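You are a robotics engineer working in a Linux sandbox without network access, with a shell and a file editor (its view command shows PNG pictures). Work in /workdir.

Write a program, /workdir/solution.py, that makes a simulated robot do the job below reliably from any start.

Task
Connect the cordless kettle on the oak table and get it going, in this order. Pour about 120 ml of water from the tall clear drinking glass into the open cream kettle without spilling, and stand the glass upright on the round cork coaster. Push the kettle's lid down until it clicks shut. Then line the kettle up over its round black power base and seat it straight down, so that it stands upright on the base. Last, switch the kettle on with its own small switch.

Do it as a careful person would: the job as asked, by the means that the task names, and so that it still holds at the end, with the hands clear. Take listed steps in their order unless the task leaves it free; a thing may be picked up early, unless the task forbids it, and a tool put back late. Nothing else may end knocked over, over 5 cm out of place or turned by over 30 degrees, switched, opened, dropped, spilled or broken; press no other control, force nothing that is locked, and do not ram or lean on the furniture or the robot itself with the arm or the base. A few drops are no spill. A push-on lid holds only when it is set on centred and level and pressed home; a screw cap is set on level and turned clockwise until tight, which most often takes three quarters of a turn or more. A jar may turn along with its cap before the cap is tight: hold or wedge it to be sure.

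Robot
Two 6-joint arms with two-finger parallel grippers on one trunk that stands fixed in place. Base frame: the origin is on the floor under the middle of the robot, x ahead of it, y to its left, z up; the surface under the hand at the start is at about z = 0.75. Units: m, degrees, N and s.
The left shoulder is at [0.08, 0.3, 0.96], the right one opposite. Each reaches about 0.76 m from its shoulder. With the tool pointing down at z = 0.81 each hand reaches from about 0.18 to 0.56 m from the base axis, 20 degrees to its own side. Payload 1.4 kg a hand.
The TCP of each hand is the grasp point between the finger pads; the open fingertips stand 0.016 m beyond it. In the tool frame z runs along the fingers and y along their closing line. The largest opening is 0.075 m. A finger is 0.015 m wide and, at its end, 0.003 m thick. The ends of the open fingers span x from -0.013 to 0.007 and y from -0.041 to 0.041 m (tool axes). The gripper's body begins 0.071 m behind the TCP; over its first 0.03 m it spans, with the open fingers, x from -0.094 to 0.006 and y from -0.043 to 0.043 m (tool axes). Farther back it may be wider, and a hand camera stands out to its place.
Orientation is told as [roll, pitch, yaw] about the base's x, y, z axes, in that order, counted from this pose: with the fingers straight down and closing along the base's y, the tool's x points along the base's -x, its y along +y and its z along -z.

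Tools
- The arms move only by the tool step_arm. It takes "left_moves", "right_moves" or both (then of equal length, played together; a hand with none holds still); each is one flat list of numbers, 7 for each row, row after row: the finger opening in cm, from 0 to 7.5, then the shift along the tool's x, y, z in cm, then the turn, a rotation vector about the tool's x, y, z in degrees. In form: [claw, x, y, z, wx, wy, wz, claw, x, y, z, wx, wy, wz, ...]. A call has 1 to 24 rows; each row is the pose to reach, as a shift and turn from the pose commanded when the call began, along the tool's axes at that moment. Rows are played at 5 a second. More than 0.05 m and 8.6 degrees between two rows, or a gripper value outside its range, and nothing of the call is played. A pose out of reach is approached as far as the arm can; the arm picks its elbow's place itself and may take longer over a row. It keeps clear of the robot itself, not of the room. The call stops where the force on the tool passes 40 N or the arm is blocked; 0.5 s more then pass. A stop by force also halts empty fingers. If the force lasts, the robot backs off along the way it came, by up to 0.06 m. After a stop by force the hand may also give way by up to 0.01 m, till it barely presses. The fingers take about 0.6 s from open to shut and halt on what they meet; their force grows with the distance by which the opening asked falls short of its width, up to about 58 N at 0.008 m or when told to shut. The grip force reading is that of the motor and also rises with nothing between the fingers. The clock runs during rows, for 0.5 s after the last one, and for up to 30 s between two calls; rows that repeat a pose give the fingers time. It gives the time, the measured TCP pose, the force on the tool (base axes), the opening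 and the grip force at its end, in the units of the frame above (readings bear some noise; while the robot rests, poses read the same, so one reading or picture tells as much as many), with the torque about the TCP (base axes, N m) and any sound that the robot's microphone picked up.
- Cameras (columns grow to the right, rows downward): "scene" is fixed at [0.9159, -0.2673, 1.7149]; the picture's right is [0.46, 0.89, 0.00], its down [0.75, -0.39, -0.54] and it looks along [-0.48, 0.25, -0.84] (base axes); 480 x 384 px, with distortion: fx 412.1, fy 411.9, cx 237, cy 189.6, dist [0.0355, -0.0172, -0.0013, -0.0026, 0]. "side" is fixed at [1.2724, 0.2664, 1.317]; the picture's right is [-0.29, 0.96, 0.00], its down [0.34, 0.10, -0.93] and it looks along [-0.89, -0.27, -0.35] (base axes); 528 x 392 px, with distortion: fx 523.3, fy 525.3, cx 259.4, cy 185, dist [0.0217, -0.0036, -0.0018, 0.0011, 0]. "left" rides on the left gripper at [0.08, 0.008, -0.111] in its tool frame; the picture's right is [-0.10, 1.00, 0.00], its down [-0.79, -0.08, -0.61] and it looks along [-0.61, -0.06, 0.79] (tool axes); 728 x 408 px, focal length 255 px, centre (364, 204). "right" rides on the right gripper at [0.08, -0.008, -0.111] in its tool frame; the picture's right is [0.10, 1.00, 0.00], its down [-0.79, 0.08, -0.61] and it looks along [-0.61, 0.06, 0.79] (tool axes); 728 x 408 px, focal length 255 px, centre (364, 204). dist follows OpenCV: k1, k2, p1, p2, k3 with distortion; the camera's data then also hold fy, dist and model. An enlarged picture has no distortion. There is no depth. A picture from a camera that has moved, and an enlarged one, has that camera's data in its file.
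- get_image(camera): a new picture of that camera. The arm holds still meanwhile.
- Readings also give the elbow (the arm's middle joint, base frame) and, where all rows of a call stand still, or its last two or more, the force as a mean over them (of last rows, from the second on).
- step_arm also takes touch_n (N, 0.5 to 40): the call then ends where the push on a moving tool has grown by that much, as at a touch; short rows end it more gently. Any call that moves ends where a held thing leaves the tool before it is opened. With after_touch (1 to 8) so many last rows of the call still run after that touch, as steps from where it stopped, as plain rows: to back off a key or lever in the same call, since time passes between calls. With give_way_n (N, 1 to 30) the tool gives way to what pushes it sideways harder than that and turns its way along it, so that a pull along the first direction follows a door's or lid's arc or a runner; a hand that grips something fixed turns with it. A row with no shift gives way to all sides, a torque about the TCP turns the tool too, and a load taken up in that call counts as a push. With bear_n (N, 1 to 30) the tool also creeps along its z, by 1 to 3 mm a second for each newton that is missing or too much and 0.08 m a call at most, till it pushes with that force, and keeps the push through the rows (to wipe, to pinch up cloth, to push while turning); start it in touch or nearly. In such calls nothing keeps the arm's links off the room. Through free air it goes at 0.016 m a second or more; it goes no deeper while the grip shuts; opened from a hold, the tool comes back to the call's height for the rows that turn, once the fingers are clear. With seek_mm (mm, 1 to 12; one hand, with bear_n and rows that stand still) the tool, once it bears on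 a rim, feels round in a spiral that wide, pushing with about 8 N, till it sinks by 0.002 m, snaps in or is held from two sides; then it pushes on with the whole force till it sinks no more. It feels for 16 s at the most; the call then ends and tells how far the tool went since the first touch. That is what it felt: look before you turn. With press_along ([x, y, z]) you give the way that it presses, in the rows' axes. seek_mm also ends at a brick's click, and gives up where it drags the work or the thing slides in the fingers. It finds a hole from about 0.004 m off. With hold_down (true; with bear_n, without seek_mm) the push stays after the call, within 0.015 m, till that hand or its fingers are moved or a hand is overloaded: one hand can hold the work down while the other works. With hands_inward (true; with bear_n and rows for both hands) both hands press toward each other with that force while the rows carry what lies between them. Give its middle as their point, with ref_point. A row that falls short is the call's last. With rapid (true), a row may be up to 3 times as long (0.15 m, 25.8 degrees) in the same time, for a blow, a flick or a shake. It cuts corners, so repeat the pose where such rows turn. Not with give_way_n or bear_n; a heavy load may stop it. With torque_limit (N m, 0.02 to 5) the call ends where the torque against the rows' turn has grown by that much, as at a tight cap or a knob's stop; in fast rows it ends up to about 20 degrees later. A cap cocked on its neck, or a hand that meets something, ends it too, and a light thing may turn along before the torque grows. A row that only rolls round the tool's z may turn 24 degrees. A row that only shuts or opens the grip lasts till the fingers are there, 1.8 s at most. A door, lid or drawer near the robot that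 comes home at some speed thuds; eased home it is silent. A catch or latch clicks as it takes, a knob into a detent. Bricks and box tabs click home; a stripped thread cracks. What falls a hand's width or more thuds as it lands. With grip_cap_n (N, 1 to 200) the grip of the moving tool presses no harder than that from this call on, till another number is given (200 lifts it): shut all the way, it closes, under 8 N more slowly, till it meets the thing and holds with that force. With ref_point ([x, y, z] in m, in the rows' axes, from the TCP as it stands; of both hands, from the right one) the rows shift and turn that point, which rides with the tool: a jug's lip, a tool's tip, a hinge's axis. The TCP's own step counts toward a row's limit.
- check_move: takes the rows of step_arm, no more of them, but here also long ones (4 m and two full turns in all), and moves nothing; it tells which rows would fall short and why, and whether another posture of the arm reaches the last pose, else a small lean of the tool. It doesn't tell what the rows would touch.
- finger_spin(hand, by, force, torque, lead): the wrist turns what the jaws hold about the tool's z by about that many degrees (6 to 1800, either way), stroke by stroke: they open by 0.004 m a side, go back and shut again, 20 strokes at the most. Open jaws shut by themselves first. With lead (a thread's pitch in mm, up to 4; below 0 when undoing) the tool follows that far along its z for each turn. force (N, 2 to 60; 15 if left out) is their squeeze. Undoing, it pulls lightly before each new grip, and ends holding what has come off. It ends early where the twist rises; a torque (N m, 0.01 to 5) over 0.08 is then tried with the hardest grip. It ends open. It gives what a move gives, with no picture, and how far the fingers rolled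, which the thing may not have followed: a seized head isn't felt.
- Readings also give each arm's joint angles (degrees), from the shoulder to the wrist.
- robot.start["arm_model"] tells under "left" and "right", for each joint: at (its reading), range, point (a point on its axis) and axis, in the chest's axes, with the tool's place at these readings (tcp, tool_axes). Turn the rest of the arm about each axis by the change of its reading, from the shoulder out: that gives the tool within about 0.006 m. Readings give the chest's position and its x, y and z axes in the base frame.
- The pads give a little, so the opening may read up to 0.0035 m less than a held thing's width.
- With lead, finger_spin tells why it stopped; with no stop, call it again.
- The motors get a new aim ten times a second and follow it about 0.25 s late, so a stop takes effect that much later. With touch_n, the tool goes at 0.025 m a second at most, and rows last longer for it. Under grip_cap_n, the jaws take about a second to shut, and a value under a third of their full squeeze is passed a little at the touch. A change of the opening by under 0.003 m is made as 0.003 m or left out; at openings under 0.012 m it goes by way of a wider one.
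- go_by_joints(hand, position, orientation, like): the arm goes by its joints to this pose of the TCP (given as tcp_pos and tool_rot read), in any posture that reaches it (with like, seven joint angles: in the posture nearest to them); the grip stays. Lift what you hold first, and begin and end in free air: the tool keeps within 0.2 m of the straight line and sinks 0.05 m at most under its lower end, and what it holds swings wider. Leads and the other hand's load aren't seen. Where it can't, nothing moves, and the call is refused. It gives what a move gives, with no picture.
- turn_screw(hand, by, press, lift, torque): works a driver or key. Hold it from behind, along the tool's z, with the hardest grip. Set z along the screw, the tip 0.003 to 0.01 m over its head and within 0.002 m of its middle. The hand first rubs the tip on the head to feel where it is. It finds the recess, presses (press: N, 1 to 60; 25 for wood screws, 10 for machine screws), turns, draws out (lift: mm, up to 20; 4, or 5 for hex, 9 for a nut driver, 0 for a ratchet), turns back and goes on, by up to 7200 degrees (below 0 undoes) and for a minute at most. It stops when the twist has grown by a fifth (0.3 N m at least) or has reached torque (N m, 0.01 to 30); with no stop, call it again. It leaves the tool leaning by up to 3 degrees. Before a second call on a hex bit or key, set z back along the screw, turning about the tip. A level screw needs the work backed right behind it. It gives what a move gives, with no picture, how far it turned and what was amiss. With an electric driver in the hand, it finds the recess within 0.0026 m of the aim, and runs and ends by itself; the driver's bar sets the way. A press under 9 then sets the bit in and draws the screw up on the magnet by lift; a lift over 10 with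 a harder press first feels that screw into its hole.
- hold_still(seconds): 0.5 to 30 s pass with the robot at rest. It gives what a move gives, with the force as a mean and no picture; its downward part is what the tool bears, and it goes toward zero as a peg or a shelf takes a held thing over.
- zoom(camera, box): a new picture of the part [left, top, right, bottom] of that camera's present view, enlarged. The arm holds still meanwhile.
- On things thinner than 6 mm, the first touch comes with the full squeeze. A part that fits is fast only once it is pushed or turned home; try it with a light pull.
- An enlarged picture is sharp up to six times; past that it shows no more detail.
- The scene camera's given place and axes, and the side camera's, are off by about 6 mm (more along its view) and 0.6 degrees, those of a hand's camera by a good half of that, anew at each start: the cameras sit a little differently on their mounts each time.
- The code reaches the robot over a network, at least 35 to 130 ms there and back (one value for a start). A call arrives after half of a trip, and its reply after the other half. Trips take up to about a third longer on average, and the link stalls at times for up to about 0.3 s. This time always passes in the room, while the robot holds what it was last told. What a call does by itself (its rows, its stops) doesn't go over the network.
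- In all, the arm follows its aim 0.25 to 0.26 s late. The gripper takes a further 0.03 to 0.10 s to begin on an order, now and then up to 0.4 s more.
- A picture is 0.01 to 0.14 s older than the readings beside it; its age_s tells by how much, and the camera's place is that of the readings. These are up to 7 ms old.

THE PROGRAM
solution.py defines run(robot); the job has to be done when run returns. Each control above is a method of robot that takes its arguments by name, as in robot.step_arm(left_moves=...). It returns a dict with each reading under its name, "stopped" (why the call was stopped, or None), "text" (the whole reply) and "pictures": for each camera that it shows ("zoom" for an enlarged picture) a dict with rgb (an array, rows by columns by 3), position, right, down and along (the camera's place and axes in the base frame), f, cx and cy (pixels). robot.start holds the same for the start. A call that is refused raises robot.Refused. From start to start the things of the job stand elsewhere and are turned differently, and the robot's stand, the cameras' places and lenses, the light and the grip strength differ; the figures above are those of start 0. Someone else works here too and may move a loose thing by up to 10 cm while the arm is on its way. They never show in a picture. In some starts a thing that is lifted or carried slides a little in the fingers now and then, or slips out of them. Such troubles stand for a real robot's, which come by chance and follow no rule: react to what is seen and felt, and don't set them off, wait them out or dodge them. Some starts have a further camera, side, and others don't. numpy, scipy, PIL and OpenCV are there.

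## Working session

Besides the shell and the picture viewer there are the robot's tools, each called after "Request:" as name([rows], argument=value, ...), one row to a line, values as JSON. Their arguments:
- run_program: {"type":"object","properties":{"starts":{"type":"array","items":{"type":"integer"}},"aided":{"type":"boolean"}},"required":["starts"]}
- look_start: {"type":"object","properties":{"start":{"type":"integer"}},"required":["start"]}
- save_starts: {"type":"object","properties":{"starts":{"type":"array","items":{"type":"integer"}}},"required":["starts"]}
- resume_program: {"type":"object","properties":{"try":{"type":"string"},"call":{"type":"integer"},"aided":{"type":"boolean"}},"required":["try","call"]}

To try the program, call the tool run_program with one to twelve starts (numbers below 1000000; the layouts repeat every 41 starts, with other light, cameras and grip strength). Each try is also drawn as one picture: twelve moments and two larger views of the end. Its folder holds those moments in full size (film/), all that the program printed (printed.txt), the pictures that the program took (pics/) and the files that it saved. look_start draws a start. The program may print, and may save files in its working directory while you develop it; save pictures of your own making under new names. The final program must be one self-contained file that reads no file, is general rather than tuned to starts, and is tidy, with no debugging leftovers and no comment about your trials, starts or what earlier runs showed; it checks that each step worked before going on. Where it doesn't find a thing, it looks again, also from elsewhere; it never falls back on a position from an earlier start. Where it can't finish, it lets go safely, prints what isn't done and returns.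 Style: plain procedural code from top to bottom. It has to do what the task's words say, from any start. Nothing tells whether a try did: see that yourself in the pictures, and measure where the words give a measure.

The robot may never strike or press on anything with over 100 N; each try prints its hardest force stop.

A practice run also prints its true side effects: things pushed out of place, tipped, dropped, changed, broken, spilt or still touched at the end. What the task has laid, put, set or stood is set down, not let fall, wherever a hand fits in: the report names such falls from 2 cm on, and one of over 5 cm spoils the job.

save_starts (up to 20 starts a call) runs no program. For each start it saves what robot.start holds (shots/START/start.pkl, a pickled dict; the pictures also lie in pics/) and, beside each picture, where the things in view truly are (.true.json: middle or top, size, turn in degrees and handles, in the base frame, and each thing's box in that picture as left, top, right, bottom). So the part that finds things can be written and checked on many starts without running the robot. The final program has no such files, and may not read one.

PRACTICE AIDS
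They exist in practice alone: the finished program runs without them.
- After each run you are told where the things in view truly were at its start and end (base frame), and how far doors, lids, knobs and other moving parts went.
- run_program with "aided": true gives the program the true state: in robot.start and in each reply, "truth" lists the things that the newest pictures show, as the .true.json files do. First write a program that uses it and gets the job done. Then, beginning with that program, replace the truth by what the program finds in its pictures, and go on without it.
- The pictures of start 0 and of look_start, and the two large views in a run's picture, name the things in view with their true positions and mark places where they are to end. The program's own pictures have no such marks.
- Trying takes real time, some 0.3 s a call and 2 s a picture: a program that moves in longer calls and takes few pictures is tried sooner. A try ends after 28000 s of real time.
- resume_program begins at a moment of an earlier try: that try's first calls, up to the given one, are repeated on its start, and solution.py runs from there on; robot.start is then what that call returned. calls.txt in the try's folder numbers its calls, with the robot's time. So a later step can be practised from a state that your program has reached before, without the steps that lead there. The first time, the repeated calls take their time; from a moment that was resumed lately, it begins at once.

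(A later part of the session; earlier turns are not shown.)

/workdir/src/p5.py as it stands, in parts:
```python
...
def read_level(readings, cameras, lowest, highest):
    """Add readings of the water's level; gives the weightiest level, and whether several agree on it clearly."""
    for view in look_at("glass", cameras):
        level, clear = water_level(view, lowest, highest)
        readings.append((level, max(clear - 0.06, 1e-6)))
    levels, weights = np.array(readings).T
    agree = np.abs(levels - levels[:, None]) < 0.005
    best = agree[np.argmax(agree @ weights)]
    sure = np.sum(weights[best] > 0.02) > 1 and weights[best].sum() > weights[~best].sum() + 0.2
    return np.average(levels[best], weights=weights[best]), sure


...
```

Request:
run_program(starts=[840955,634288,54,60,61,66,68,77,87,89,90,72], aided=true)

```text
start 840955: the program ran to its end; ended at 201 s after 156 calls; force stops 0; side effects: none; picture: runs/050_start840955/film.png
truly, at the start (base frame, m): tall glass middle [0.568, -0.156, 0.838], turned 10.0 degrees; kettle middle [0.526, -0.002, 0.848], turned 10.0 degrees; coaster middle [0.668, -0.271, 0.753], turned 95.0 degrees; kettle lid middle [0.547, 0.003, 1.006], turned to 81.8 degrees (shut 0.0, open 82.0); kettle base top [0.491, 0.348, 0.767], turned 58.0 degrees; kettle switch middle [0.566, -0.093, 0.772], turned to 0.0 degrees (shut 0.0, open 14.0); sugar bowl lid middle [0.48, -0.36, 0.826], turned 90.0 degrees; sugar bowl middle [0.48, -0.36, 0.782], turned 90.0 degrees; kettle base middle [0.491, 0.348, 0.761], turned 58.0 degrees; kettle plug middle [0.47, 0.508, 0.89], turned 0.0 degrees; kettle base cord middle [0.448, 0.48, 0.776]; water jug middle [0.5, -0.6, 0.855], turned 120.0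 degrees; upholstery button middle [0.725, -0.39, 0.758], turned 90.0 degrees; iron plug middle [0.72, 0.508, 0.89], turned 0.0 degrees; upholstery button middle [0.72, -0.5, 0.758], turned 90.0 degrees; upholstery button middle [0.77, -0.45, 0.758], turned 90.0 degrees
truly, at the end (base frame, m): tall glass middle [0.664, -0.266, 0.844], turned -42.0 degrees; kettle middle [0.458, 0.04, 0.848], turned 84.0 degrees; coaster middle [0.668, -0.271, 0.753], turned 95.0 degrees; kettle lid middle [0.46, 0.061, 1.006], turned to 81.8 degrees (shut 0.0, open 82.0); kettle base top [0.491, 0.348, 0.767], turned 58.0 degrees; kettle switch middle [0.557, 0.053, 0.772], turned to 0.0 degrees (shut 0.0, open 14.0); sugar bowl lid middle [0.48, -0.36, 0.826], turned 90.0 degrees; kettle plug middle [0.47, 0.508, 0.89], turned 0.0 degrees; sugar bowl middle [0.48, -0.36, 0.782], turned 90.0 degrees; kettle base middle [0.491, 0.348, 0.761], turned 58.0 degrees; kettle base cord middle [0.448, 0.48, 0.776]
truly, parts that move: kettle lid turns from 0 (shut) to 82 (open) degrees: 81.8 at the start, 81.8 to 81.8 on the way, 81.8 at the end; kettle switch turns from 0 (shut) to 14 (open) degrees: 0 at the start, 0 to 0 on the way, 0 at the end; iron heat dial turns from 0 (shut) to 270 (open) degrees: 0 at the start, 0 to 0 on the way, 0 at the end
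Poured about 118 ml.
AFTER full 79.2 level 31.4 | ri39.3:0.02 le31.4:0.51 sc31.1:0.47 si30.5:0.81
All steps are done.
calls 156 sim 201.4 real 809 cpu 44 MB 285

start 634288: the program ran to its end; ended at 204 s after 155 calls; force stops 0; side effects: none; picture: runs/050_start634288/film.png
truly, at the start (base frame, m): tall glass middle [0.484, -0.204, 0.838], turned -64.0 degrees; kettle middle [0.598, -0.005, 0.848], turned -125.0 degrees; coaster middle [0.671, -0.246, 0.753], turned 16.0 degrees; kettle lid middle [0.586, -0.023, 1.006], turned to 81.8 degrees (shut 0.0, open 82.0); kettle base top [0.544, 0.295, 0.767], turned 96.0 degrees; kettle switch middle [0.505, 0.032, 0.772], turned to 0.0 degrees (shut 0.0, open 14.0); sugar bowl lid middle [0.53, -0.41, 0.826], turned 90.0 degrees; kettle base middle [0.544, 0.295, 0.761], turned 96.0 degrees; kettle plug middle [0.52, 0.458, 0.89], turned 0.0 degrees; kettle base cord middle [0.483, 0.436, 0.773]; sugar bowl middle [0.53, -0.41, 0.782], turned 90.0 degrees; water jug middle [0.55, -0.65, 0.855], turned 120.0 degrees; iron plug middle [0.77, 0.458, 0.89], turned 0.0 degrees; upholstery button middle [0.775, -0.44, 0.758], turned 90.0 degrees
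truly, at the end (base frame, m): tall glass middle [0.662, -0.242, 0.844], turned -111.0 degrees; kettle middle [0.483, 0.053, 0.848], turned 98.0 degrees; coaster middle [0.671, -0.246, 0.753], turned 16.0 degrees; kettle lid middle [0.479, 0.075, 1.006], turned to 81.8 degrees (shut 0.0, open 82.0); kettle base top [0.544, 0.295, 0.767], turned 96.0 degrees; kettle switch middle [0.575, 0.091, 0.772], turned to 0.0 degrees (shut 0.0, open 14.0); kettle plug middle [0.52, 0.458, 0.89], turned 0.0 degrees; sugar bowl lid middle [0.53, -0.41, 0.826], turned 90.0 degrees; kettle base cord middle [0.483, 0.436, 0.773]; sugar bowl middle [0.53, -0.41, 0.782], turned 90.0 degrees; kettle base middle [0.544, 0.295, 0.761], turned 96.0 degrees
truly, parts that move: kettle lid turns from 0 (shut) to 82 (open) degrees: 81.8 at the start, 81.8 to 82 on the way, 81.8 at the end; kettle switch turns from 0 (shut) to 14 (open) degrees: 0 at the start, 0 to 0 on the way, 0 at the end; iron heat dial turns from 0 (shut) to 270 (open) degrees: 0 at the start, 0 to 0 on the way, 0 at the end
Poured about 118 ml.
AFTER full 77.5 level 30.1 | ri16.6:0.39 le29.1:0.22 sc30.9:0.82 si31.1:0.81
All steps are done.
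calls 155 sim 203.6 real 859 cpu 47 MB 282

start 54: the program ran to its end; ended at 216 s after 154 calls; force stops 0; side effects: none; picture: runs/050_start54/film.png
truly, at the start (base frame, m): tall glass middle [0.574, -0.153, 0.838], turned -133.0 degrees; kettle middle [0.533, -0.003, 0.848], turned -174.0 degrees; coaster middle [0.662, -0.279, 0.753], turned 93.0 degrees; kettle lid middle [0.511, -0.006, 1.006], turned to 81.8 degrees (shut 0.0, open 82.0); kettle base top [0.549, 0.238, 0.767], turned 142.0 degrees; kettle switch middle [0.499, 0.091, 0.772], turned to 0.0 degrees (shut 0.0, open 14.0); kettle base cord middle [0.473, 0.369, 0.778]; sugar bowl lid middle [0.53, -0.41, 0.826], turned 90.0 degrees; kettle plug middle [0.52, 0.458, 0.89], turned 0.0 degrees; sugar bowl middle [0.53, -0.41, 0.782], turned 90.0 degrees; kettle base middle [0.549, 0.238, 0.761], turned 142.0 degrees; water jug middle [0.55, -0.65, 0.855], turned 120.0 degrees; iron plug middle [0.77, 0.458, 0.89], turned 0.0 degrees; upholstery button middle [0.775, -0.44, 0.758], turned 90.0 degrees
truly, at the end (base frame, m): tall glass middle [0.657, -0.28, 0.844], turned 173.0 degrees; kettle middle [0.496, 0.059, 0.848], turned 106.0 degrees; coaster middle [0.662, -0.279, 0.753], turned 93.0 degrees; kettle lid middle [0.49, 0.08, 1.006], turned to 81.8 degrees (shut 0.0, open 82.0); kettle base top [0.549, 0.238, 0.767], turned 142.0 degrees; kettle switch middle [0.582, 0.109, 0.772], turned to 0.0 degrees (shut 0.0, open 14.0); kettle plug middle [0.52, 0.458, 0.89], turned 0.0 degrees; kettle base cord middle [0.473, 0.369, 0.778]; sugar bowl lid middle [0.53, -0.41, 0.826], turned 90.0 degrees; sugar bowl middle [0.53, -0.41, 0.782], turned 90.0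 degrees; kettle base middle [0.549, 0.238, 0.761], turned 142.0 degrees
truly, parts that move: kettle lid turns from 0 (shut) to 82 (open) degrees: 81.8 at the start, 81.8 to 81.8 on the way, 81.8 at the end; kettle switch turns from 0 (shut) to 14 (open) degrees: 0 at the start, 0 to 0 on the way, 0 at the end; iron heat dial turns from 0 (shut) to 270 (open) degrees: 0 at the start, 0 to 0 on the way, 0 at the end
Poured about 117 ml.
AFTER full 77.8 level 30.7 | ri31.6:0.54 le31.2:0.27 sc28.2:0.46 si29.5:0.66
All steps are done.
calls 154 sim 215.4 real 903 cpu 44 MB 280

start 60: the program ran to its end; ended at 245 s after 177 calls; force stops 0; side effects: none; picture: runs/050_start60/film.png
truly, at the start (base frame, m): tall glass middle [0.328, -0.257, 0.838], turned 20.0 degrees; kettle middle [0.495, -0.008, 0.848], turned 35.0 degrees; coaster middle [0.533, -0.216, 0.753], turned -84.0 degrees; kettle lid middle [0.512, 0.005, 1.006], turned to 81.8 degrees (shut 0.0, open 82.0); kettle base top [0.398, 0.327, 0.767], turned -166.0 degrees; kettle switch middle [0.569, -0.074, 0.772], turned to 0.0 degrees (shut 0.0, open 14.0); sugar bowl lid middle [0.38, -0.36, 0.826], turned 90.0 degrees; sugar bowl middle [0.38, -0.36, 0.782], turned 90.0 degrees; kettle base middle [0.398, 0.327, 0.761], turned -166.0 degrees; kettle base cord middle [0.333, 0.385, 0.791]; kettle plug middle [0.37, 0.508, 0.89], turned 0.0 degrees; iron plug middle [0.62, 0.508, 0.89], turned 0.0 degrees; water jug middle [0.4, -0.6, 0.855], turned 120.0 degrees; upholstery button middle [0.62, -0.5, 0.758], turned 90.0 degrees; lid middle [0.66, -0.6, 0.839], turned 90.0 degrees; iron heat dial middle [0.78, 0.185, 0.835], turned to 0.0 degrees (shut 0.0, open 270.0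)
truly, at the end (base frame, m): tall glass middle [0.532, -0.218, 0.844], turned -1.0 degrees; kettle middle [0.486, 0.054, 0.848], turned 95.0 degrees; coaster middle [0.533, -0.216, 0.753], turned -84.0 degrees; kettle lid middle [0.484, 0.075, 1.006], turned to 81.8 degrees (shut 0.0, open 82.0); kettle base top [0.398, 0.327, 0.767], turned -166.0 degrees; kettle switch middle [0.58, 0.086, 0.772], turned to 0.0 degrees (shut 0.0, open 14.0); sugar bowl lid middle [0.38, -0.36, 0.826], turned 90.0 degrees; kettle plug middle [0.37, 0.508, 0.89], turned 0.0 degrees; kettle base cord middle [0.333, 0.385, 0.791]; sugar bowl middle [0.38, -0.36, 0.782], turned 90.0 degrees; kettle base middle [0.398, 0.327, 0.761], turned -166.0 degrees; water jug middle [0.4, -0.6, 0.855], turned 120.0 degrees
truly, parts that move: kettle lid turns from 0 (shut) to 82 (open) degrees: 81.8 at the start, 81.8 to 82 on the way, 81.8 at the end; kettle switch turns from 0 (shut) to 14 (open) degrees: 0 at the start, 0 to 0 on the way, 0 at the end; iron heat dial turns from 0 (shut) to 270 (open) degrees: 0 at the start, 0 to 0 on the way, 0 at the end
Poured about 121 ml.
AFTER full 79.6 level 30.7 | ri30.4:0.81 le28.9:0.44 sc30.2:0.46 si30.6:0.72
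All steps are done.
calls 177 sim 244.5 real 1086 cpu 47 MB 290

start 61: the program ran to its end; ended at 222 s after 175 calls; force stops 0; side effects: none; picture: runs/050_start61/film.png
truly, at the start (base frame, m): tall glass middle [0.48, -0.31, 0.838], turned -100.0 degrees; kettle middle [0.52, -0.075, 0.848], turned -82.0 degrees; coaster middle [0.71, -0.348, 0.753], turned 79.0 degrees; kettle lid middle [0.523, -0.097, 1.006], turned to 81.8 degrees (shut 0.0, open 82.0); kettle base top [0.531, 0.311, 0.767], turned -105.0 degrees; kettle switch middle [0.427, -0.113, 0.772], turned to 0.0 degrees (shut 0.0, open 14.0); kettle base cord middle [0.53, 0.334, 0.793]; kettle base middle [0.531, 0.311, 0.761], turned -105.0 degrees; kettle plug middle [0.52, 0.458, 0.89], turned 0.0 degrees; water jug middle [0.55, -0.65, 0.855], turned 120.0 degrees; sugar bowl lid middle [0.53, -0.41, 0.826], turned 90.0 degrees; sugar bowl middle [0.53, -0.41, 0.782], turned 90.0 degrees; spray bottle middle [0.52, -0.86, 0.885], turned 70.0 degrees; iron plug middle [0.77, 0.458, 0.89], turned 0.0 degrees; spray bottle trigger middle [0.507, -0.894, 0.975], turned to -0.0 degrees (shut 0.0, open 20.0); dial middle [0.7, -0.73, 0.798], turned to 0.0 degrees (shut 0.0, open 355.0)
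truly, at the end (base frame, m): tall glass middle [0.711, -0.349, 0.844], turned -142.0 degrees; kettle middle [0.482, 0.052, 0.848], turned 93.0 degrees; coaster middle [0.71, -0.348, 0.753], turned 79.0 degrees; kettle lid middle [0.481, 0.074, 1.006], turned to 81.8 degrees (shut 0.0, open 82.0); kettle base top [0.531, 0.311, 0.767], turned -105.0 degrees; kettle switch middle [0.577, 0.082, 0.772], turned to 0.0 degrees (shut 0.0, open 14.0); kettle plug middle [0.52, 0.458, 0.89], turned 0.0 degrees; kettle base cord middle [0.53, 0.334, 0.793]; sugar bowl lid middle [0.53, -0.41, 0.826], turned 90.0 degrees; kettle base middle [0.531, 0.311, 0.761], turned -105.0 degrees; sugar bowl middle [0.53, -0.41, 0.782], turned 90.0 degrees
truly, parts that move: kettle lid turns from 0 (shut) to 82 (open) degrees: 81.8 at the start, 81.8 to 81.9 on the way, 81.8 at the end; kettle switch turns from 0 (shut) to 14 (open) degrees: 0 at the start, 0 to 0 on the way, 0 at the end; spray bottle trigger turns from 0 (shut) to 20 (open) degrees: -0 at the start, -0 to -0 on the way, -0 at the end; dial turns from 0 (shut) to 355 (open) degrees: 0 at the start, 0 to 0 on the way, 0 at the end; iron heat dial turns from 0 (shut) to 270 (open) degrees: 0 at the start, 0 to 0 on the way, 0 at the end
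Poured about 117 ml.
AFTER full 80.7 level 33.8 | ri67.9:0.03 le33.2:0.44 sc27.9:0.26 si33.0:0.71
All steps are done.
calls 175 sim 221.6 real 939 cpu 47 MB 291

start 66: the program ran to its end; ended at 196 s after 155 calls; force stops 0; side effects: none; picture: runs/050_start66/film.png
truly, at the start (base frame, m): tall glass middle [0.442, -0.168, 0.838], turned -31.0 degrees; kettle middle [0.506, 0.049, 0.848], turned 10.0 degrees; coaster middle [0.623, -0.196, 0.753], turned 172.0 degrees; kettle lid middle [0.527, 0.054, 1.006], turned to 81.8 degrees (shut 0.0, open 82.0); kettle base top [0.481, 0.361, 0.767], turned -89.0 degrees; kettle switch middle [0.546, -0.042, 0.772], turned to 0.0 degrees (shut 0.0, open 14.0); sugar bowl lid middle [0.48, -0.36, 0.826], turned 90.0 degrees; sugar bowl middle [0.48, -0.36, 0.782], turned 90.0 degrees; kettle base cord middle [0.511, 0.38, 0.799]; kettle base middle [0.481, 0.361, 0.761], turned -89.0 degrees; kettle plug middle [0.47, 0.508, 0.89], turned 0.0 degrees; water jug middle [0.5, -0.6, 0.855], turned 120.0 degrees; upholstery button middle [0.725, -0.39, 0.758], turned 90.0 degrees; iron plug middle [0.72, 0.508, 0.89], turned 0.0 degrees
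truly, at the end (base frame, m): tall glass middle [0.618, -0.193, 0.844], turned -59.0 degrees; kettle middle [0.47, 0.061, 0.848], turned 91.0 degrees; coaster middle [0.623, -0.196, 0.753], turned 172.0 degrees; kettle lid middle [0.469, 0.082, 1.006], turned to 81.8 degrees (shut 0.0, open 82.0); kettle base top [0.481, 0.361, 0.767], turned -89.0 degrees; kettle switch middle [0.566, 0.086, 0.772], turned to 0.0 degrees (shut 0.0, open 14.0); sugar bowl lid middle [0.48, -0.36, 0.826], turned 90.0 degrees; kettle plug middle [0.47, 0.508, 0.89], turned 0.0 degrees; sugar bowl middle [0.48, -0.36, 0.782], turned 90.0 degrees; kettle base cord middle [0.511, 0.38, 0.799]; kettle base middle [0.481, 0.361, 0.761], turned -89.0 degrees
truly, parts that move: kettle lid turns from 0 (shut) to 82 (open) degrees: 81.8 at the start, 81.8 to 82 on the way, 81.8 at the end; kettle switch turns from 0 (shut) to 14 (open) degrees: 0 at the start, 0 to 0 on the way, 0 at the end; iron heat dial turns from 0 (shut) to 270 (open) degrees: 0 at the start, 0 to 0 on the way, 0 at the end
Poured about 125 ml.
AFTER full 79.2 level 29.0 | ri13.5:0.44 le26.4:0.69 sc27.5:0.29 si28.2:0.79
All steps are done.
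calls 155 sim 195.8 real 882 cpu 42 MB 280

start 68: the program ran to its end; ended at 199 s after 151 calls; force stops 0; side effects: none; picture: runs/050_start68/film.png
truly, at the start (base frame, m): tall glass middle [0.359, -0.185, 0.838], turned -54.0 degrees; kettle middle [0.52, 0.02, 0.848], turned -108.0 degrees; coaster middle [0.533, -0.275, 0.753], turned -53.0 degrees; kettle lid middle [0.514, -0.001, 1.006], turned to 81.8 degrees (shut 0.0, open 82.0); kettle base top [0.498, 0.28, 0.767], turned 166.0 degrees; kettle switch middle [0.421, 0.028, 0.772], turned to 0.0 degrees (shut 0.0, open 14.0); sugar bowl lid middle [0.38, -0.36, 0.826], turned 90.0 degrees; sugar bowl middle [0.38, -0.36, 0.782], turned 90.0 degrees; kettle base cord middle [0.376, 0.382, 0.785]; kettle base middle [0.498, 0.28, 0.761], turned 166.0 degrees; kettle plug middle [0.37, 0.508, 0.89], turned 0.0 degrees; upholstery button middle [0.625, -0.39, 0.758], turned 90.0 degrees; iron plug middle [0.62, 0.508, 0.89], turned 0.0 degrees; water jug middle [0.4, -0.6, 0.855], turned 120.0 degrees; upholstery button middle [0.62, -0.5, 0.758], turned 90.0 degrees; upholstery button middle [0.67, -0.45, 0.758], turned 90.0 degrees
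truly, at the end (base frame, m): tall glass middle [0.531, -0.274, 0.844], turned -128.0 degrees; kettle middle [0.475, 0.049, 0.848], turned 96.0 degrees; coaster middle [0.533, -0.275, 0.753], turned -53.0 degrees; kettle lid middle [0.472, 0.071, 1.006], turned to 81.8 degrees (shut 0.0, open 82.0); kettle base top [0.498, 0.28, 0.767], turned 166.0 degrees; kettle switch middle [0.569, 0.083, 0.772], turned to 0.0 degrees (shut 0.0, open 14.0); sugar bowl lid middle [0.38, -0.36, 0.826], turned 90.0 degrees; kettle plug middle [0.37, 0.508, 0.89], turned 0.0 degrees; kettle base cord middle [0.376, 0.382, 0.785]; sugar bowl middle [0.38, -0.36, 0.782], turned 90.0 degrees; kettle base middle [0.498, 0.28, 0.761], turned 166.0 degrees; water jug middle [0.4, -0.6, 0.855], turned 120.0 degrees
truly, parts that move: kettle lid turns from 0 (shut) to 82 (open) degrees: 81.8 at the start, 81.8 to 81.9 on the way, 81.8 at the end; kettle switch turns from 0 (shut) to 14 (open) degrees: 0 at the start, 0 to 0 on the way, 0 at the end; iron heat dial turns from 0 (shut) to 270 (open) degrees: 0 at the start, 0 to 0 on the way, 0 at the end
Poured about 116 ml.
AFTER full 80.8 level 34.0 | ri21.9:0.46 le35.6:0.21 sc29.4:0.16 si34.8:0.73
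All steps are done.
calls 151 sim 198.9 real 883 cpu 40 MB 284

start 77: the program ran to its end; ended at 200 s after 152 calls; force stops 0; side effects: none; picture: runs/050_start77/film.png
truly, at the start (base frame, m): tall glass middle [0.409, -0.183, 0.838], turned 108.0 degrees; kettle middle [0.523, 0.02, 0.848], turned -8.0 degrees; coaster middle [0.617, -0.213, 0.753], turned 144.0 degrees; kettle lid middle [0.545, 0.017, 1.006], turned to 81.8 degrees (shut 0.0, open 82.0); kettle base top [0.519, 0.401, 0.767], turned -174.0 degrees; kettle switch middle [0.533, -0.079, 0.772], turned to 0.0 degrees (shut 0.0, open 14.0); sugar bowl lid middle [0.43, -0.31, 0.826], turned 90.0 degrees; sugar bowl middle [0.43, -0.31, 0.782], turned 90.0 degrees; kettle base cord middle [0.408, 0.453, 0.78]; kettle base middle [0.519, 0.401, 0.761], turned -174.0 degrees; kettle plug middle [0.42, 0.558, 0.89], turned 0.0 degrees; water jug middle [0.45, -0.55, 0.855], turned 120.0 degrees; upholstery button middle [0.675, -0.34, 0.758], turned 90.0 degrees; iron plug middle [0.67, 0.558, 0.89], turned 0.0 degrees; dial middle [0.6, -0.63, 0.798], turned to 0.0 degrees (shut 0.0, open 355.0); lid middle [0.71, -0.55, 0.839], turned 90.0 degrees
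truly, at the end (base frame, m): tall glass middle [0.615, -0.213, 0.844], turned 132.0 degrees; kettle middle [0.477, 0.057, 0.848], turned 93.0 degrees; coaster middle [0.617, -0.213, 0.753], turned 144.0 degrees; kettle lid middle [0.475, 0.078, 1.006], turned to 81.8 degrees (shut 0.0, open 82.0); kettle base top [0.519, 0.401, 0.767], turned -174.0 degrees; kettle switch middle [0.572, 0.086, 0.772], turned to 0.0 degrees (shut 0.0, open 14.0); sugar bowl lid middle [0.43, -0.31, 0.826], turned 90.0 degrees; sugar bowl middle [0.43, -0.31, 0.782], turned 90.0 degrees; kettle plug middle [0.42, 0.558, 0.89], turned 0.0 degrees; kettle base cord middle [0.408, 0.453, 0.78]; water jug middle [0.45, -0.55, 0.855], turned 120.0 degrees; kettle base middle [0.519, 0.401, 0.761], turned -174.0 degrees
truly, parts that move: kettle lid turns from 0 (shut) to 82 (open) degrees: 81.8 at the start, 81.8 to 81.9 on the way, 81.8 at the end; kettle switch turns from 0 (shut) to 14 (open) degrees: 0 at the start, 0 to 0 on the way, 0 at the end; dial turns from 0 (shut) to 355 (open) degrees: 0 at the start, 0 to 0 on the way, 0 at the end; iron heat dial turns from 0 (shut) to 270 (open) degrees: 0 at the start, 0 to 0 on the way, 0 at the end
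Poured about 116 ml.
AFTER full 79.5 level 32.9 | ri36.9:0.07 le33.8:0.43 sc27.8:0.19 si33.3:0.76
All steps are done.
calls 152 sim 199.7 real 778 cpu 41 MB 284

start 87: the program ran to its end; ended at 206 s after 154 calls; force stops 0; side effects: none; picture: runs/050_start87/film.png
truly, at the start (base frame, m): tall glass middle [0.491, -0.224, 0.838], turned -97.0 degrees; kettle middle [0.557, -0.059, 0.848], turned 7.0 degrees; coaster middle [0.616, -0.227, 0.753], turned 16.0 degrees; kettle lid middle [0.579, -0.056, 1.006], turned to 81.8 degrees (shut 0.0, open 82.0); kettle base top [0.602, 0.279, 0.767], turned 102.0 degrees; kettle switch middle [0.593, -0.152, 0.772], turned to 0.0 degrees (shut 0.0, open 14.0); kettle base cord middle [0.497, 0.417, 0.775]; kettle plug middle [0.52, 0.458, 0.89], turned 0.0 degrees; kettle base middle [0.602, 0.279, 0.761], turned 102.0 degrees; sugar bowl lid middle [0.53, -0.41, 0.826], turned 90.0 degrees; sugar bowl middle [0.53, -0.41, 0.782], turned 90.0 degrees; iron plug middle [0.77, 0.458, 0.89], turned 0.0 degrees; water jug middle [0.55, -0.65, 0.855], turned 120.0 degrees
truly, at the end (base frame, m): tall glass middle [0.617, -0.223, 0.844], turned -132.0 degrees; kettle middle [0.477, 0.05, 0.848], turned 93.0 degrees; coaster middle [0.616, -0.227, 0.753], turned 16.0 degrees; kettle lid middle [0.476, 0.071, 1.006], turned to 81.8 degrees (shut 0.0, open 82.0); kettle base top [0.602, 0.279, 0.767], turned 102.0 degrees; kettle switch middle [0.573, 0.078, 0.772], turned to 0.0 degrees (shut 0.0, open 14.0); kettle plug middle [0.52, 0.458, 0.89], turned 0.0 degrees; sugar bowl lid middle [0.53, -0.41, 0.826], turned 90.0 degrees; kettle base cord middle [0.497, 0.417, 0.775];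 sugar bowl middle [0.53, -0.41, 0.782], turned 90.0 degrees
truly, parts that move: kettle lid turns from 0 (shut) to 82 (open) degrees: 81.8 at the start, 81.8 to 82 on the way, 81.8 at the end; kettle switch turns from 0 (shut) to 14 (open) degrees: 0 at the start, 0 to 0 on the way, 0 at the end; iron heat dial turns from 0 (shut) to 270 (open) degrees: 0 at the start, 0 to 0 on the way, 0 at the end
Poured about 121 ml.
AFTER full 80.0 level 31.2 | ri32.1:0.78 le31.3:0.63 sc29.6:0.46 si31.3:0.81
All steps are done.
calls 154 sim 206.0 real 788 cpu 44 MB 282

start 89: the program ran to its end; ended at 203 s after 155 calls; force stops 0; side effects: none; picture: runs/050_start89/film.png
truly, at the start (base frame, m): tall glass middle [0.354, -0.251, 0.838], turned 39.0 degrees; kettle middle [0.466, 0.012, 0.848], turned -5.0 degrees; coaster middle [0.491, -0.145, 0.753], turned -87.0 degrees; kettle lid middle [0.488, 0.011, 1.006], turned to 81.8 degrees (shut 0.0, open 82.0); kettle base top [0.434, 0.288, 0.767], turned 50.0 degrees; kettle switch middle [0.481, -0.086, 0.772], turned to 0.0 degrees (shut 0.0, open 14.0); sugar bowl lid middle [0.33, -0.36, 0.826], turned 90.0 degrees; kettle base middle [0.434, 0.288, 0.761], turned 50.0 degrees; sugar bowl middle [0.33, -0.36, 0.782], turned 90.0 degrees; kettle base cord middle [0.376, 0.46, 0.773]; kettle plug middle [0.32, 0.508, 0.89], turned 0.0 degrees; upholstery button middle [0.575, -0.39, 0.758], turned 90.0 degrees; iron plug middle [0.57, 0.508, 0.89], turned 0.0 degrees; upholstery button middle [0.57, -0.5, 0.758], turned 90.0 degrees; upholstery button middle [0.62, -0.45, 0.758], turned 90.0 degrees; water jug middle [0.35, -0.6, 0.855], turned 120.0 degrees
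truly, at the end (base frame, m): tall glass middle [0.491, -0.15, 0.844], turned 122.0 degrees; kettle middle [0.473, 0.054, 0.848], turned 91.0 degrees; coaster middle [0.491, -0.145, 0.753], turned -87.0 degrees; kettle lid middle [0.472, 0.076, 1.006], turned to 81.8 degrees (shut 0.0, open 82.0); kettle base top [0.434, 0.288, 0.767], turned 50.0 degrees; kettle switch middle [0.569, 0.079, 0.772], turned to 0.0 degrees (shut 0.0, open 14.0); kettle plug middle [0.32, 0.508, 0.89], turned 0.0 degrees; sugar bowl lid middle [0.33, -0.36, 0.826], turned 90.0 degrees; sugar bowl middle [0.33, -0.36, 0.782], turned 90.0 degrees; kettle base middle [0.434, 0.288, 0.761], turned 50.0 degrees; kettle base cord middle [0.376, 0.46, 0.773]; water jug middle [0.35, -0.6, 0.855], turned 120.0 degrees; iron plug middle [0.57, 0.508, 0.89], turned 0.0 degrees
truly, parts that move: kettle lid turns from 0 (shut) to 82 (open) degrees: 81.8 at the start, 81.8 to 82 on the way, 81.8 at the end; kettle switch turns from 0 (shut) to 14 (open) degrees: 0 at the start, 0 to 0 on the way, 0 at the end; iron heat dial turns from 0 (shut) to 270 (open) degrees: 0 at the start, 0 to 0 on the way, 0 at the end
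Poured about 125 ml.
AFTER full 82.3 level 31.9 | ri18.7:0.42 le31.2:0.55 sc33.2:0.32 si32.9:0.49
All steps are done.
calls 155 sim 202.5 real 864 cpu 43 MB 282

start 90: the program ran to its end; ended at 180 s after 134 calls; force stops 0; side effects: none; picture: runs/050_start90/film.png
truly, at the start (base frame, m): tall glass middle [0.486, -0.117, 0.838], turned -151.0 degrees; kettle middle [0.523, 0.041, 0.848], turned 172.0 degrees; coaster middle [0.581, -0.295, 0.753], turned -94.0 degrees; kettle lid middle [0.501, 0.043, 1.006], turned to 81.8 degrees (shut 0.0, open 82.0); kettle base top [0.545, 0.313, 0.767], turned 65.0 degrees; kettle switch middle [0.512, 0.14, 0.772], turned to 0.0 degrees (shut 0.0, open 14.0); sugar bowl lid middle [0.43, -0.31, 0.826], turned 90.0 degrees; sugar bowl middle [0.43, -0.31, 0.782], turned 90.0 degrees; kettle base middle [0.545, 0.313, 0.761], turned 65.0 degrees; kettle base cord middle [0.468, 0.498, 0.773]; kettle plug middle [0.42, 0.558, 0.89], turned 0.0 degrees; water jug middle [0.45, -0.55, 0.855], turned 120.0 degrees; upholstery button middle [0.675, -0.34, 0.758], turned 90.0 degrees; upholstery button middle [0.67, -0.45, 0.758], turned 90.0 degrees; upholstery button middle [0.72, -0.4, 0.758], turned 90.0 degrees; iron plug middle [0.67, 0.558, 0.89], turned 0.0 degrees
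truly, at the end (base frame, m): tall glass middle [0.579, -0.297, 0.844], turned 128.0 degrees; kettle middle [0.454, 0.077, 0.848], turned 91.0 degrees; coaster middle [0.581, -0.295, 0.753], turned -94.0 degrees; kettle lid middle [0.453, 0.099, 1.006], turned to 81.8 degrees (shut 0.0, open 82.0); kettle base top [0.545, 0.313, 0.767], turned 65.0 degrees; kettle switch middle [0.55, 0.103, 0.772], turned to 0.0 degrees (shut 0.0, open 14.0); sugar bowl lid middle [0.43, -0.31, 0.826], turned 90.0 degrees; sugar bowl middle [0.43, -0.31, 0.782], turned 90.0 degrees; kettle plug middle [0.42, 0.558, 0.89], turned 0.0 degrees; water jug middle [0.45, -0.55, 0.855], turned 120.0 degrees; kettle base cord middle [0.468, 0.498, 0.773]; kettle base middle [0.545, 0.313, 0.761], turned 65.0 degrees
truly, parts that move: kettle lid turns from 0 (shut) to 82 (open) degrees: 81.8 at the start, 81.8 to 82 on the way, 81.8 at the end; kettle switch turns from 0 (shut) to 14 (open) degrees: 0 at the start, 0 to 0 on the way, 0 at the end; dial turns from 0 (shut) to 355 (open) degrees: 0 at the start, 0 to 0 on the way, 0 at the end; iron heat dial turns from 0 (shut) to 270 (open) degrees: 0 at the start, 0 to 0 on the way, 0 at the end
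Poured about 117 ml.
AFTER full 83.0 level 35.9 | ri21.2:0.43 le33.9:0.41 sc33.6:0.45 si35.6:0.76
All steps are done.
calls 134 sim 179.9 real 856 cpu 38 MB 276

start 72: the program ran to its end; ended at 141 s after 115 calls; force stops 0; side effects: none; picture: runs/050_start72/film.png
truly, at the start (base frame, m): tall glass middle [0.502, -0.3, 0.838], turned -126.0 degrees; kettle middle [0.522, -0.076, 0.848], turned 95.0 degrees; coaster middle [0.712, -0.152, 0.753], turned 8.0 degrees; kettle lid middle [0.52, -0.054, 1.006], turned to 81.8 degrees (shut 0.0, open 82.0); kettle base top [0.531, 0.311, 0.767], turned -103.0 degrees; kettle switch middle [0.616, -0.043, 0.772], turned to 0.0 degrees (shut 0.0, open 14.0); kettle base cord middle [0.531, 0.335, 0.793]; kettle base middle [0.531, 0.311, 0.761], turned -103.0 degrees; kettle plug middle [0.52, 0.458, 0.89], turned 0.0 degrees; water jug middle [0.55, -0.65, 0.855], turned 120.0 degrees; sugar bowl lid middle [0.53, -0.41, 0.826], turned 90.0 degrees; sugar bowl middle [0.53, -0.41, 0.782], turned 90.0 degrees; spray bottle middle [0.52, -0.86, 0.885], turned 70.0 degrees; iron plug middle [0.77, 0.458, 0.89], turned 0.0 degrees
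truly, at the end (base frame, m): tall glass middle [0.706, -0.145, 0.844], turned -90.0 degrees; kettle middle [0.485, 0.036, 0.848], turned 94.0 degrees; coaster middle [0.712, -0.152, 0.753], turned 8.0 degrees; kettle lid middle [0.483, 0.057, 1.006], turned to 81.9 degrees (shut 0.0, open 82.0); kettle base top [0.531, 0.311, 0.767], turned -103.0 degrees; kettle switch middle [0.58, 0.066, 0.772], turned to 0.0 degrees (shut 0.0, open 14.0); kettle plug middle [0.52, 0.458, 0.89], turned 0.0 degrees; sugar bowl lid middle [0.53, -0.41, 0.826], turned 90.0 degrees; kettle base cord middle [0.531, 0.335, 0.793]; kettle base middle [0.531, 0.311, 0.761], turned -103.0 degrees; sugar bowl middle [0.53, -0.41, 0.782], turned 90.0 degrees
truly, parts that move: kettle lid turns from 0 (shut) to 82 (open) degrees: 81.8 at the start, 81.8 to 82 on the way, 81.9 at the end; kettle switch turns from 0 (shut) to 14 (open) degrees: 0 at the start, 0 to 0 on the way, 0 at the end; iron heat dial turns from 0 (shut) to 270 (open) degrees: 0 at the start, 0 to 0 on the way, 0 at the end
Poured about 121 ml.
AFTER full 80.8 level 32.0 | ri18.1:0.05 le32.4:0.15 sc29.1:0.47 si31.8:0.69
All steps are done.
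calls 115 sim 140.6 real 542 cpu 35 MB 280
```

```bash
cd /workdir; for d in runs/050_*; do echo -n "$(basename $d): "; grep -E "water_level|tip_glass" $d/trace.txt | sed -E 's/^#[0-9]+ [0-9]+s //; s/water_level //; s/ clear /:/; s/tip_glass.*predicted/|T/; s/right /r/; s/left /l/; s/scene /c/; s/side /s/' | tr '\n' ' '; echo; done | cut -c1-330; grep -h observe_held runs/050_start{634288,60,66}/trace.txt | sed -E 's/est .*true//' | cut -c1-230
```

```text
050_start54: l78.5:0.16 r77.6:0.81 c78.2:0.49 s77.0:0.32 l78.3:0.42 c77.4:0.49 s78.7:0.12 |T 34.5 l38.3:0.39 c38.2:0.36 s40.6:0.34 |T 29.4 l30.9:0.51 c30.3:0.36 s32.6:0.01 r31.6:0.54 l31.2:0.27 c28.2:0.46 s29.5:0.66 
050_start60: l80.1:0.33 r78.1:0.77 c79.0:0.50 s79.9:0.63 l80.2:0.40 c99.9:-0.10 s79.6:0.03 |T 36.1 l65.7:0.38 c40.7:0.04 s65.5:0.07 l65.6:0.34 c40.8:0.02 s64.2:0.31 |T 33.1 l41.0:0.15 c40.8:0.18 s41.3:0.13 |T 31.6 l37.8:0.32 c37.2:0.13 s37.5:0.19 |T 31.2 l30.8:0.49 c30.4:0.38 s40.7:-0.06 r30.4:0.81 l28.9:0.44 c30.2:0.46 s30.6:0.
050_start61: l79.7:0.24 r81.5:0.87 c80.3:0.27 s80.0:0.69 l81.4:0.26 c79.7:0.31 s81.7:0.19 |T 35.7 l35.0:0.26 c38.8:0.04 s39.6:0.32 |T 33.2 l33.6:0.43 c31.8:0.06 s34.4:0.15 r67.9:0.03 l33.2:0.44 c27.9:0.26 s33.0:0.71 
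050_start634288: l77.1:0.78 r77.5:0.81 c76.4:0.07 s76.3:0.16 l77.9:0.29 c62.8:-0.05 s77.4:0.26 |T 33.3 l32.0:0.33 c36.7:0.14 s36.9:0.38 |T 29.3 l27.2:0.48 c32.6:0.38 s31.9:0.25 r16.6:0.39 l29.1:0.22 c30.9:0.82 s31.1:0.81 
050_start66: l79.0:0.83 r78.8:0.80 c79.3:0.11 s57.6:-0.01 l79.3:0.47 c79.6:0.35 s63.1:-0.04 |T 34.1 l35.4:0.29 c35.0:0.16 s36.3:0.41 |T 30.3 l28.3:0.28 c28.1:0.15 s28.8:0.22 r13.5:0.44 l26.4:0.69 c27.5:0.29 s28.2:0.79 
050_start68: l81.2:0.77 r80.7:0.78 c80.0:0.18 s80.1:0.06 l81.3:0.39 c79.5:0.22 s80.6:0.01 |T 36.9 l45.2:0.27 c40.9:0.30 s44.0:0.04 |T 33.8 l34.5:0.39 c32.5:0.21 s34.7:0.09 r21.9:0.46 l35.6:0.21 c29.4:0.16 s34.8:0.73 
050_start72: l81.6:0.36 r80.9:0.88 c80.5:0.78 s80.8:0.41 l81.1:0.33 c99.0:-0.06 s79.0:0.11 |T 36.7 l32.1:0.80 c32.4:0.03 s31.8:0.20 r18.1:0.05 l32.4:0.15 c29.1:0.47 s31.8:0.69 
050_start77: l80.0:0.78 r78.8:0.79 c77.3:0.19 s60.9:-0.02 l79.7:0.63 c78.3:-0.05 s79.1:0.00 |T 35.1 l33.1:0.43 c36.4:-0.06 s34.5:0.17 |T 31.1 l32.8:0.52 c31.4:-0.10 s34.6:0.13 r36.9:0.07 l33.8:0.43 c27.8:0.19 s33.3:0.76 
050_start840955: l0.0:-1.00 r79.3:0.75 c79.4:0.74 s78.7:0.25 l79.0:0.40 c79.4:0.08 s71.3:-0.03 |T 34.9 l33.8:0.31 c33.4:0.33 s34.1:0.28 |T 30.5 l31.6:0.31 c30.8:0.33 s31.9:0.36 r39.3:0.02 l31.4:0.51 c31.1:0.47 s30.5:0.81 
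050_start87: l80.2:0.79 r79.9:0.79 c78.7:0.45 s79.3:0.01 l80.2:0.38 c79.9:0.04 s134.3:-0.06 |T 35.2 l35.5:0.56 c36.0:0.18 s36.7:0.47 |T 31.6 l31.4:0.80 c30.3:0.21 s31.1:0.45 r32.1:0.78 l31.3:0.63 c29.6:0.46 s31.3:0.81 
050_start89: l83.6:0.83 r82.5:0.82 c80.8:0.42 s82.8:0.02 l83.3:0.19 c81.7:0.46 s82.0:0.04 |T 39.1 l42.0:0.08 c38.5:0.48 s42.2:0.36 |T 33.1 l32.7:0.43 c30.6:0.45 s30.4:0.05 r18.7:0.42 l31.2:0.55 c33.2:0.32 s32.9:0.49 
050_start90: l82.8:0.75 r83.2:0.81 c79.5:0.47 s81.7:0.58 l83.4:0.80 c82.1:0.47 s84.2:0.44 |T 38.9 l39.7:0.48 c37.6:0.32 s40.9:0.25 |T 35.0 l36.6:0.52 c34.5:0.29 s37.5:0.09 r21.2:0.43 l33.9:0.41 c33.6:0.45 s35.6:0.76 
#85 114s observe_held ri:0.00 le:0.34 sc:0.56 si:0.54 ri:0.00 le:0.39 sc:0.57 si:0.54 ri:0.14 le:0.14 sc:0.15 si:0.19 grip [  1.  -1. 102.] down 23.4 roll -0.5 w 0.0591  err [-0. -1.] foot 0.809 y-64 t1.0 age 0
#104 142s observe_held ri:0.00 le:0.40 sc:0.59 si:0.51 ri:0.31 le:0.39 sc:0.56 si:0.51 ri:0.22 le:0.18 sc:0.14 si:0.23 grip [ -1.  -2. 101.] down 24.8 roll 0.1 w 0.0584  err [ 0. -2.] foot 0.808 y-67 t2.0 age 0
#125 172s observe_held ri:0.26 le:0.37 sc:0.56 si:0.55 ri:0.15 le:0.36 sc:0.57 si:0.56 ri:0.05 le:0.18 sc:0.16 si:0.28 grip [ -0.  -2. 104.] down 25.6 roll 0.4 w 0.0584  err [ 1. -2.] foot 0.807 y-68 t1.0 age 0
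#135 180s observe_held ri:0.09 le:0.36 sc:0.41 si:0.44 ri:0.13 le:0.34 sc:0.41 si:0.45 ri:-0.01 le:0.33 sc:0.42 si:0.44 grip [  0.  -2. 104.] down 25.7 roll 0.6 w 0.0584  err [ 2. -3.] foot 0.790 y-110 t2.0 age 0
#65 88s observe_held ri:0.30 le:0.42 sc:0.53 si:0.51 ri:0.16 le:0.41 sc:0.57 si:0.52 ri:0.22 le:0.43 sc:0.56 si:0.52 grip [ -1.   1. 100.] down 22.9 roll 0.9 w 0.0582  err [-1. -3.] foot 0.807 y19 t1.0 age 0
#84 119s observe_held ri:0.20 le:0.43 sc:0.47 si:0.51 ri:0.30 le:0.43 sc:0.52 si:0.51 ri:-0.08 le:0.38 sc:0.53 si:0.51 grip [ -2.   1. 102.] down 28.9 roll 0.5 w 0.0582  err [-1. -3.] foot 0.798 y19 t6.0 age 0
#93 127s observe_held ri:0.40 le:0.48 sc:0.54 si:0.52 ri:0.43 le:0.46 sc:0.53 si:0.52 ri:0.11 le:-0.01 sc:-0.16 si:-0.02 grip [ -3.   0. 101.] down 29.1 roll 0.3 w 0.0582  err [-1. -3.] foot 0.805 y34 t1.0 age 0
#112 157s observe_held ri:0.34 le:0.46 sc:0.54 si:0.51 ri:0.36 le:0.45 sc:0.57 si:0.51 ri:0.35 le:0.44 sc:0.55 si:0.51 grip [ -4.   1. 103.] down 32.0 roll 0.3 w 0.0582  err [-1. -3.] foot 0.803 y20 t3.0 age 0
#131 186s observe_held ri:0.40 le:0.43 sc:0.40 si:0.51 ri:0.30 le:0.44 sc:0.40 si:0.51 ri:0.22 le:0.09 sc:-0.05 si:0.05 grip [ -6.   1. 105.] down 35.0 roll 0.2 w 0.0582  err [-1. -3.] foot 0.803 y34 t4.0 age 0
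#150 214s observe_held ri:0.40 le:0.45 sc:0.53 si:0.54 ri:0.42 le:0.47 sc:0.53 si:0.53 ri:0.10 le:0.05 sc:-0.03 si:0.01 grip [ -6.   1. 107.] down 35.2 roll 0.1 w 0.0582  err [-1. -3.] foot 0.803 y35 t1.0 age 0
#160 222s observe_held ri:0.27 le:0.33 sc:0.54 si:0.48 ri:0.29 le:0.33 sc:0.54 si:0.48 ri:0.15 le:0.05 sc:0.08 si:0.12 grip [ -5.   0. 107.] down 35.2 roll 0.2 w 0.0582  err [-1. -4.] foot 0.784 y0 t1.0 age 0
#87 109s observe_held ri:0.34 le:0.48 sc:0.54 si:0.39 ri:0.32 le:0.45 sc:0.54 si:0.40 ri:-0.08 le:0.42 sc:0.52 si:0.39 grip [ -0.  -1. 100.] down 23.9 roll -0.5 w 0.0592  err [2. 1.] foot 0.810 y-25 t0.0 age 0
#106 137s observe_held ri:0.43 le:0.46 sc:0.52 si:0.38 ri:0.40 le:0.45 sc:0.52 si:0.35 ri:0.01 le:0.06 sc:-0.09 si:0.03 grip [  1.  -2. 100.] down 25.3 roll 0.1 w 0.0583  err [2. 1.] foot 0.808 y-19 t2.0 age 0
#127 166s observe_held ri:0.39 le:0.43 sc:0.51 si:0.39 ri:0.27 le:0.44 sc:0.51 si:0.41 ri:-0.01 le:0.42 sc:0.51 si:0.39 grip [  2.  -1. 105.] down 26.2 roll 0.0 w 0.0583  err [2. 1.] foot 0.804 y-17 t1.0 age 0
#137 174s observe_held ri:0.19 le:0.32 sc:0.47 si:0.43 ri:0.19 le:0.32 sc:0.47 si:0.44 ri:0.05 le:-0.00 sc:-0.01 si:0.14 grip [  3.  -1. 105.] down 25.9 roll 0.3 w 0.0583  err [1. 1.] foot 0.787 y-59 t1.0 age 0
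```

```bash
cd /workdir; grep -E "water_level|tip_glass|level_in" runs/050_start60/trace.txt | sed -n 8,18p | cut -c1-100; ls runs/050_start60/pics | tr '\n' ' ' | cut -c1-1500; cat dev/pics.py
```

```text
#68 88s level_in_hand 79.6 (expected 79.1)
#78 113s tip_glass [123.  -35.   84.4] tipped 84.5 predicted 36.1
#87 119s water_level left 65.7 clear 0.38
#87 119s water_level scene 40.7 clear 0.04
#87 119s water_level side 65.5 clear 0.07
#96 127s water_level left 65.6 clear 0.34
#96 127s water_level scene 40.8 clear 0.02
#96 127s water_level side 64.2 clear 0.31
#96 127s level_in_hand 65.2 (expected 49.8)
#106 151s tip_glass [116.  -55.   84.8] tipped 85.2 predicted 33.1
#115 157s water_level left 41.0 clear 0.15
000_left.json 000_left.png 000_right.json 000_right.png 000_scene.json 000_scene.png 000_side.json 000_side.png 013_left.json 013_left.png 014_right.json 014_right.png 015_zoom.json 015_zoom.png 016_zoom.json 016_zoom.png 017_zoom.json 017_zoom.png 018_zoom.json 018_zoom.png 019_zoom.json 019_zoom.png 020_zoom.json 020_zoom.png 022_zoom.json 022_zoom.png 023_zoom.json 023_zoom.png 024_zoom.json 024_zoom.png 025_zoom.json 025_zoom.png 026_zoom.json 026_zoom.png 027_zoom.json 027_zoom.png 028_zoom.json 028_zoom.png 031_left.json 031_left.png 033_left.json 033_left.png 035_left.json 035_left.png 038_left.json 038_left.png 043_left.json 043_left.png 044_zoom.json 044_zoom.png 050_left.json 050_left.png 051_zoom.json 051_zoom.png 056_right.json 056_right.png 060_right.json 060_right.png 062_right.json 062_right.png 064_right.json 064_right.png 069_right.json 069_right.png 073_right.json 073_right.png 074_zoom.json 074_zoom.png 075_zoom.json 075_zoom.png 076_zoom.json 076_zoom.png 077_zoom.json 077_zoom.png 079_zoom.json 079_zoom.png 080_zoom.json 080_zoom.png 082_right.json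 082_right.png 083_zoom.json 083_zoom.png 097_right.json 097_right.png 098_zoom.json 098_zoom.png 099_zoom.json 099_zoom.png 100_zoom.json 100_zoom.png 101_zoom.json 101_zoom.png 102_zoom.json 102_zoom.png 103_zoom.json 103_zoom.png 107_right.json 107_right.png 108_zoom.json 108_zoom.png 109_zoom.json 109_zoom.png 110_zoom.json 110_zoom.png 111_zoom.json 111_zoom.png 112_zoom.json 112_zoom.png 113_zoom.json 113_
import cv2,glob,numpy as np,sys
d,w,cols=sys.argv[1],int(sys.argv[2]),int(sys.argv[3]); ims=[]
for n in sys.argv[4].split(','):
    f=glob.glob(f'/workdir/runs/{d}/pics/{int(n):03d}_*.png')[0]; im=cv2.imread(f); h=int(w*0.7)
    s=min(w/im.shape[1],h/im.shape[0]); im=cv2.resize(im,None,fx=s,fy=s,interpolation=cv2.INTER_AREA)
    o=np.zeros((h,w,3),np.uint8); o[:im.shape[0],:im.shape[1]]=im[:h,:w]; cv2.putText(o,f.split('/')[-1],(4,16),0,0.5,(0,255,255),1); ims.append(o)
while len(ims)%cols: ims.append(0*ims[0])
cv2.imwrite('/workdir/v/a.jpg',np.vstack([np.hstack(ims[i:i+cols]) for i in range(0,len(ims),cols)]))
```

```bash
cd /workdir; python dev/pics.py 050_start60 560 3 101,102,103,111,112,113
```

```text
(no output)
```

View /workdir/v/a.jpg

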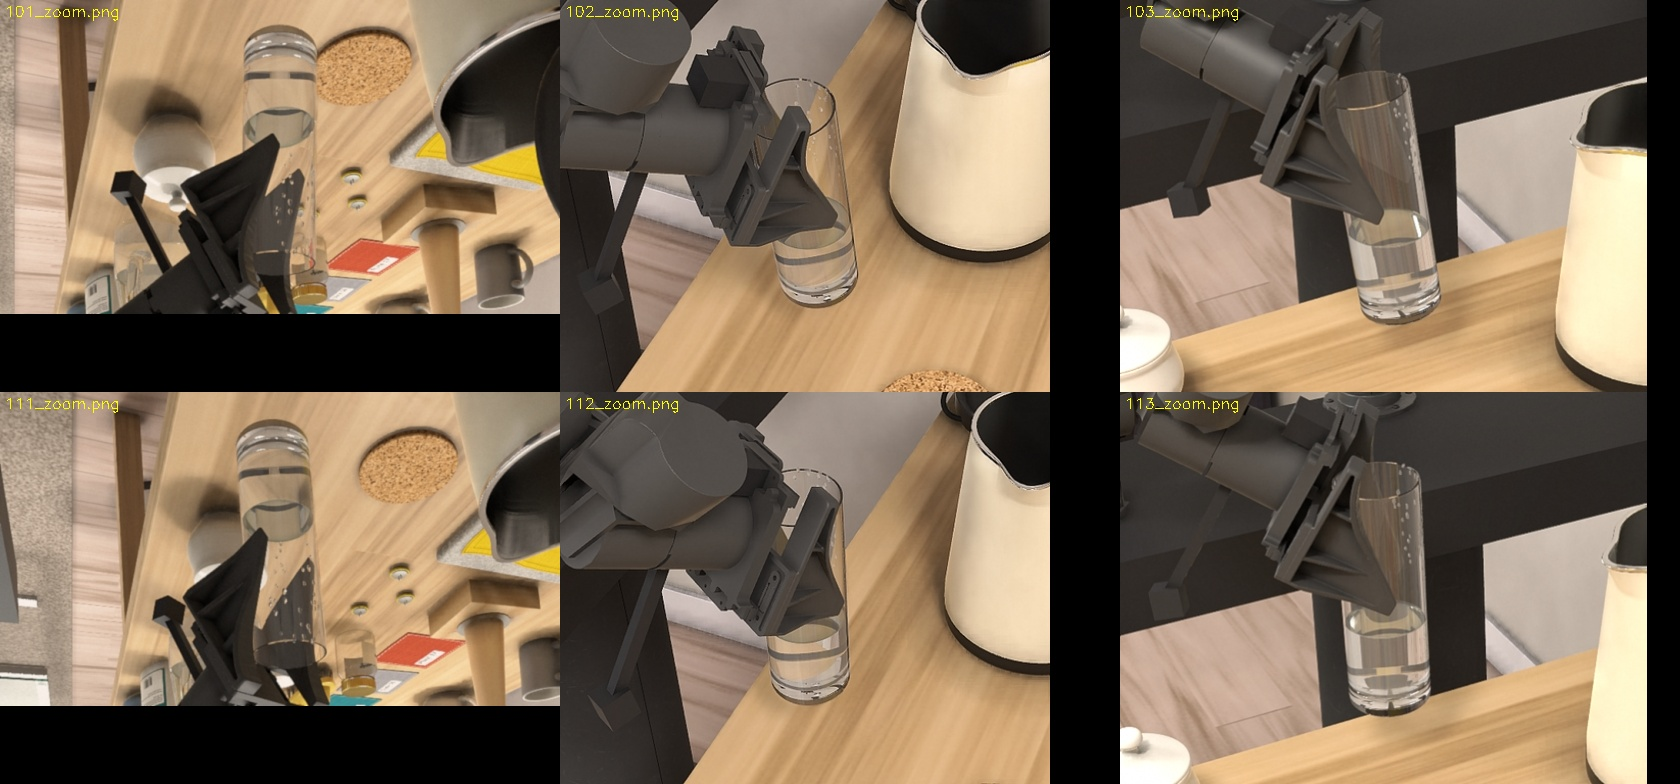

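```bash
cd /workdir; python - <<'EOF'
import cv2,glob,numpy as np,re
ims=[]
for d in ['050_start634288','050_start54','050_start60','050_start68','050_start89','050_start90']:
    # the standing-level pictures: 4 zooms before the first move after the survey
    fs=sorted(glob.glob(f'runs/{d}/pics/*_zoom.png'))
    f=[x for x in fs if int(x.split('/')[-1][:3])<=28][-4:]
    row=[]
    for g in (f[1],f[3]):
        im=cv2.imread(g); h,w=im.shape[:2]; c=im[:, w//2-h//4:w//2+h//4]; c=cv2.resize(c,(250,500),interpolation=cv2.INTER_AREA); cv2.putText(c,d[9:],(4,16),0,0.5,(0,255,255),1); row.append(c)
    ims.append(np.vstack(row))
cv2.imwrite('v/a.jpg',np.hstack(ims))
EOF
```

```text
(no output)
```

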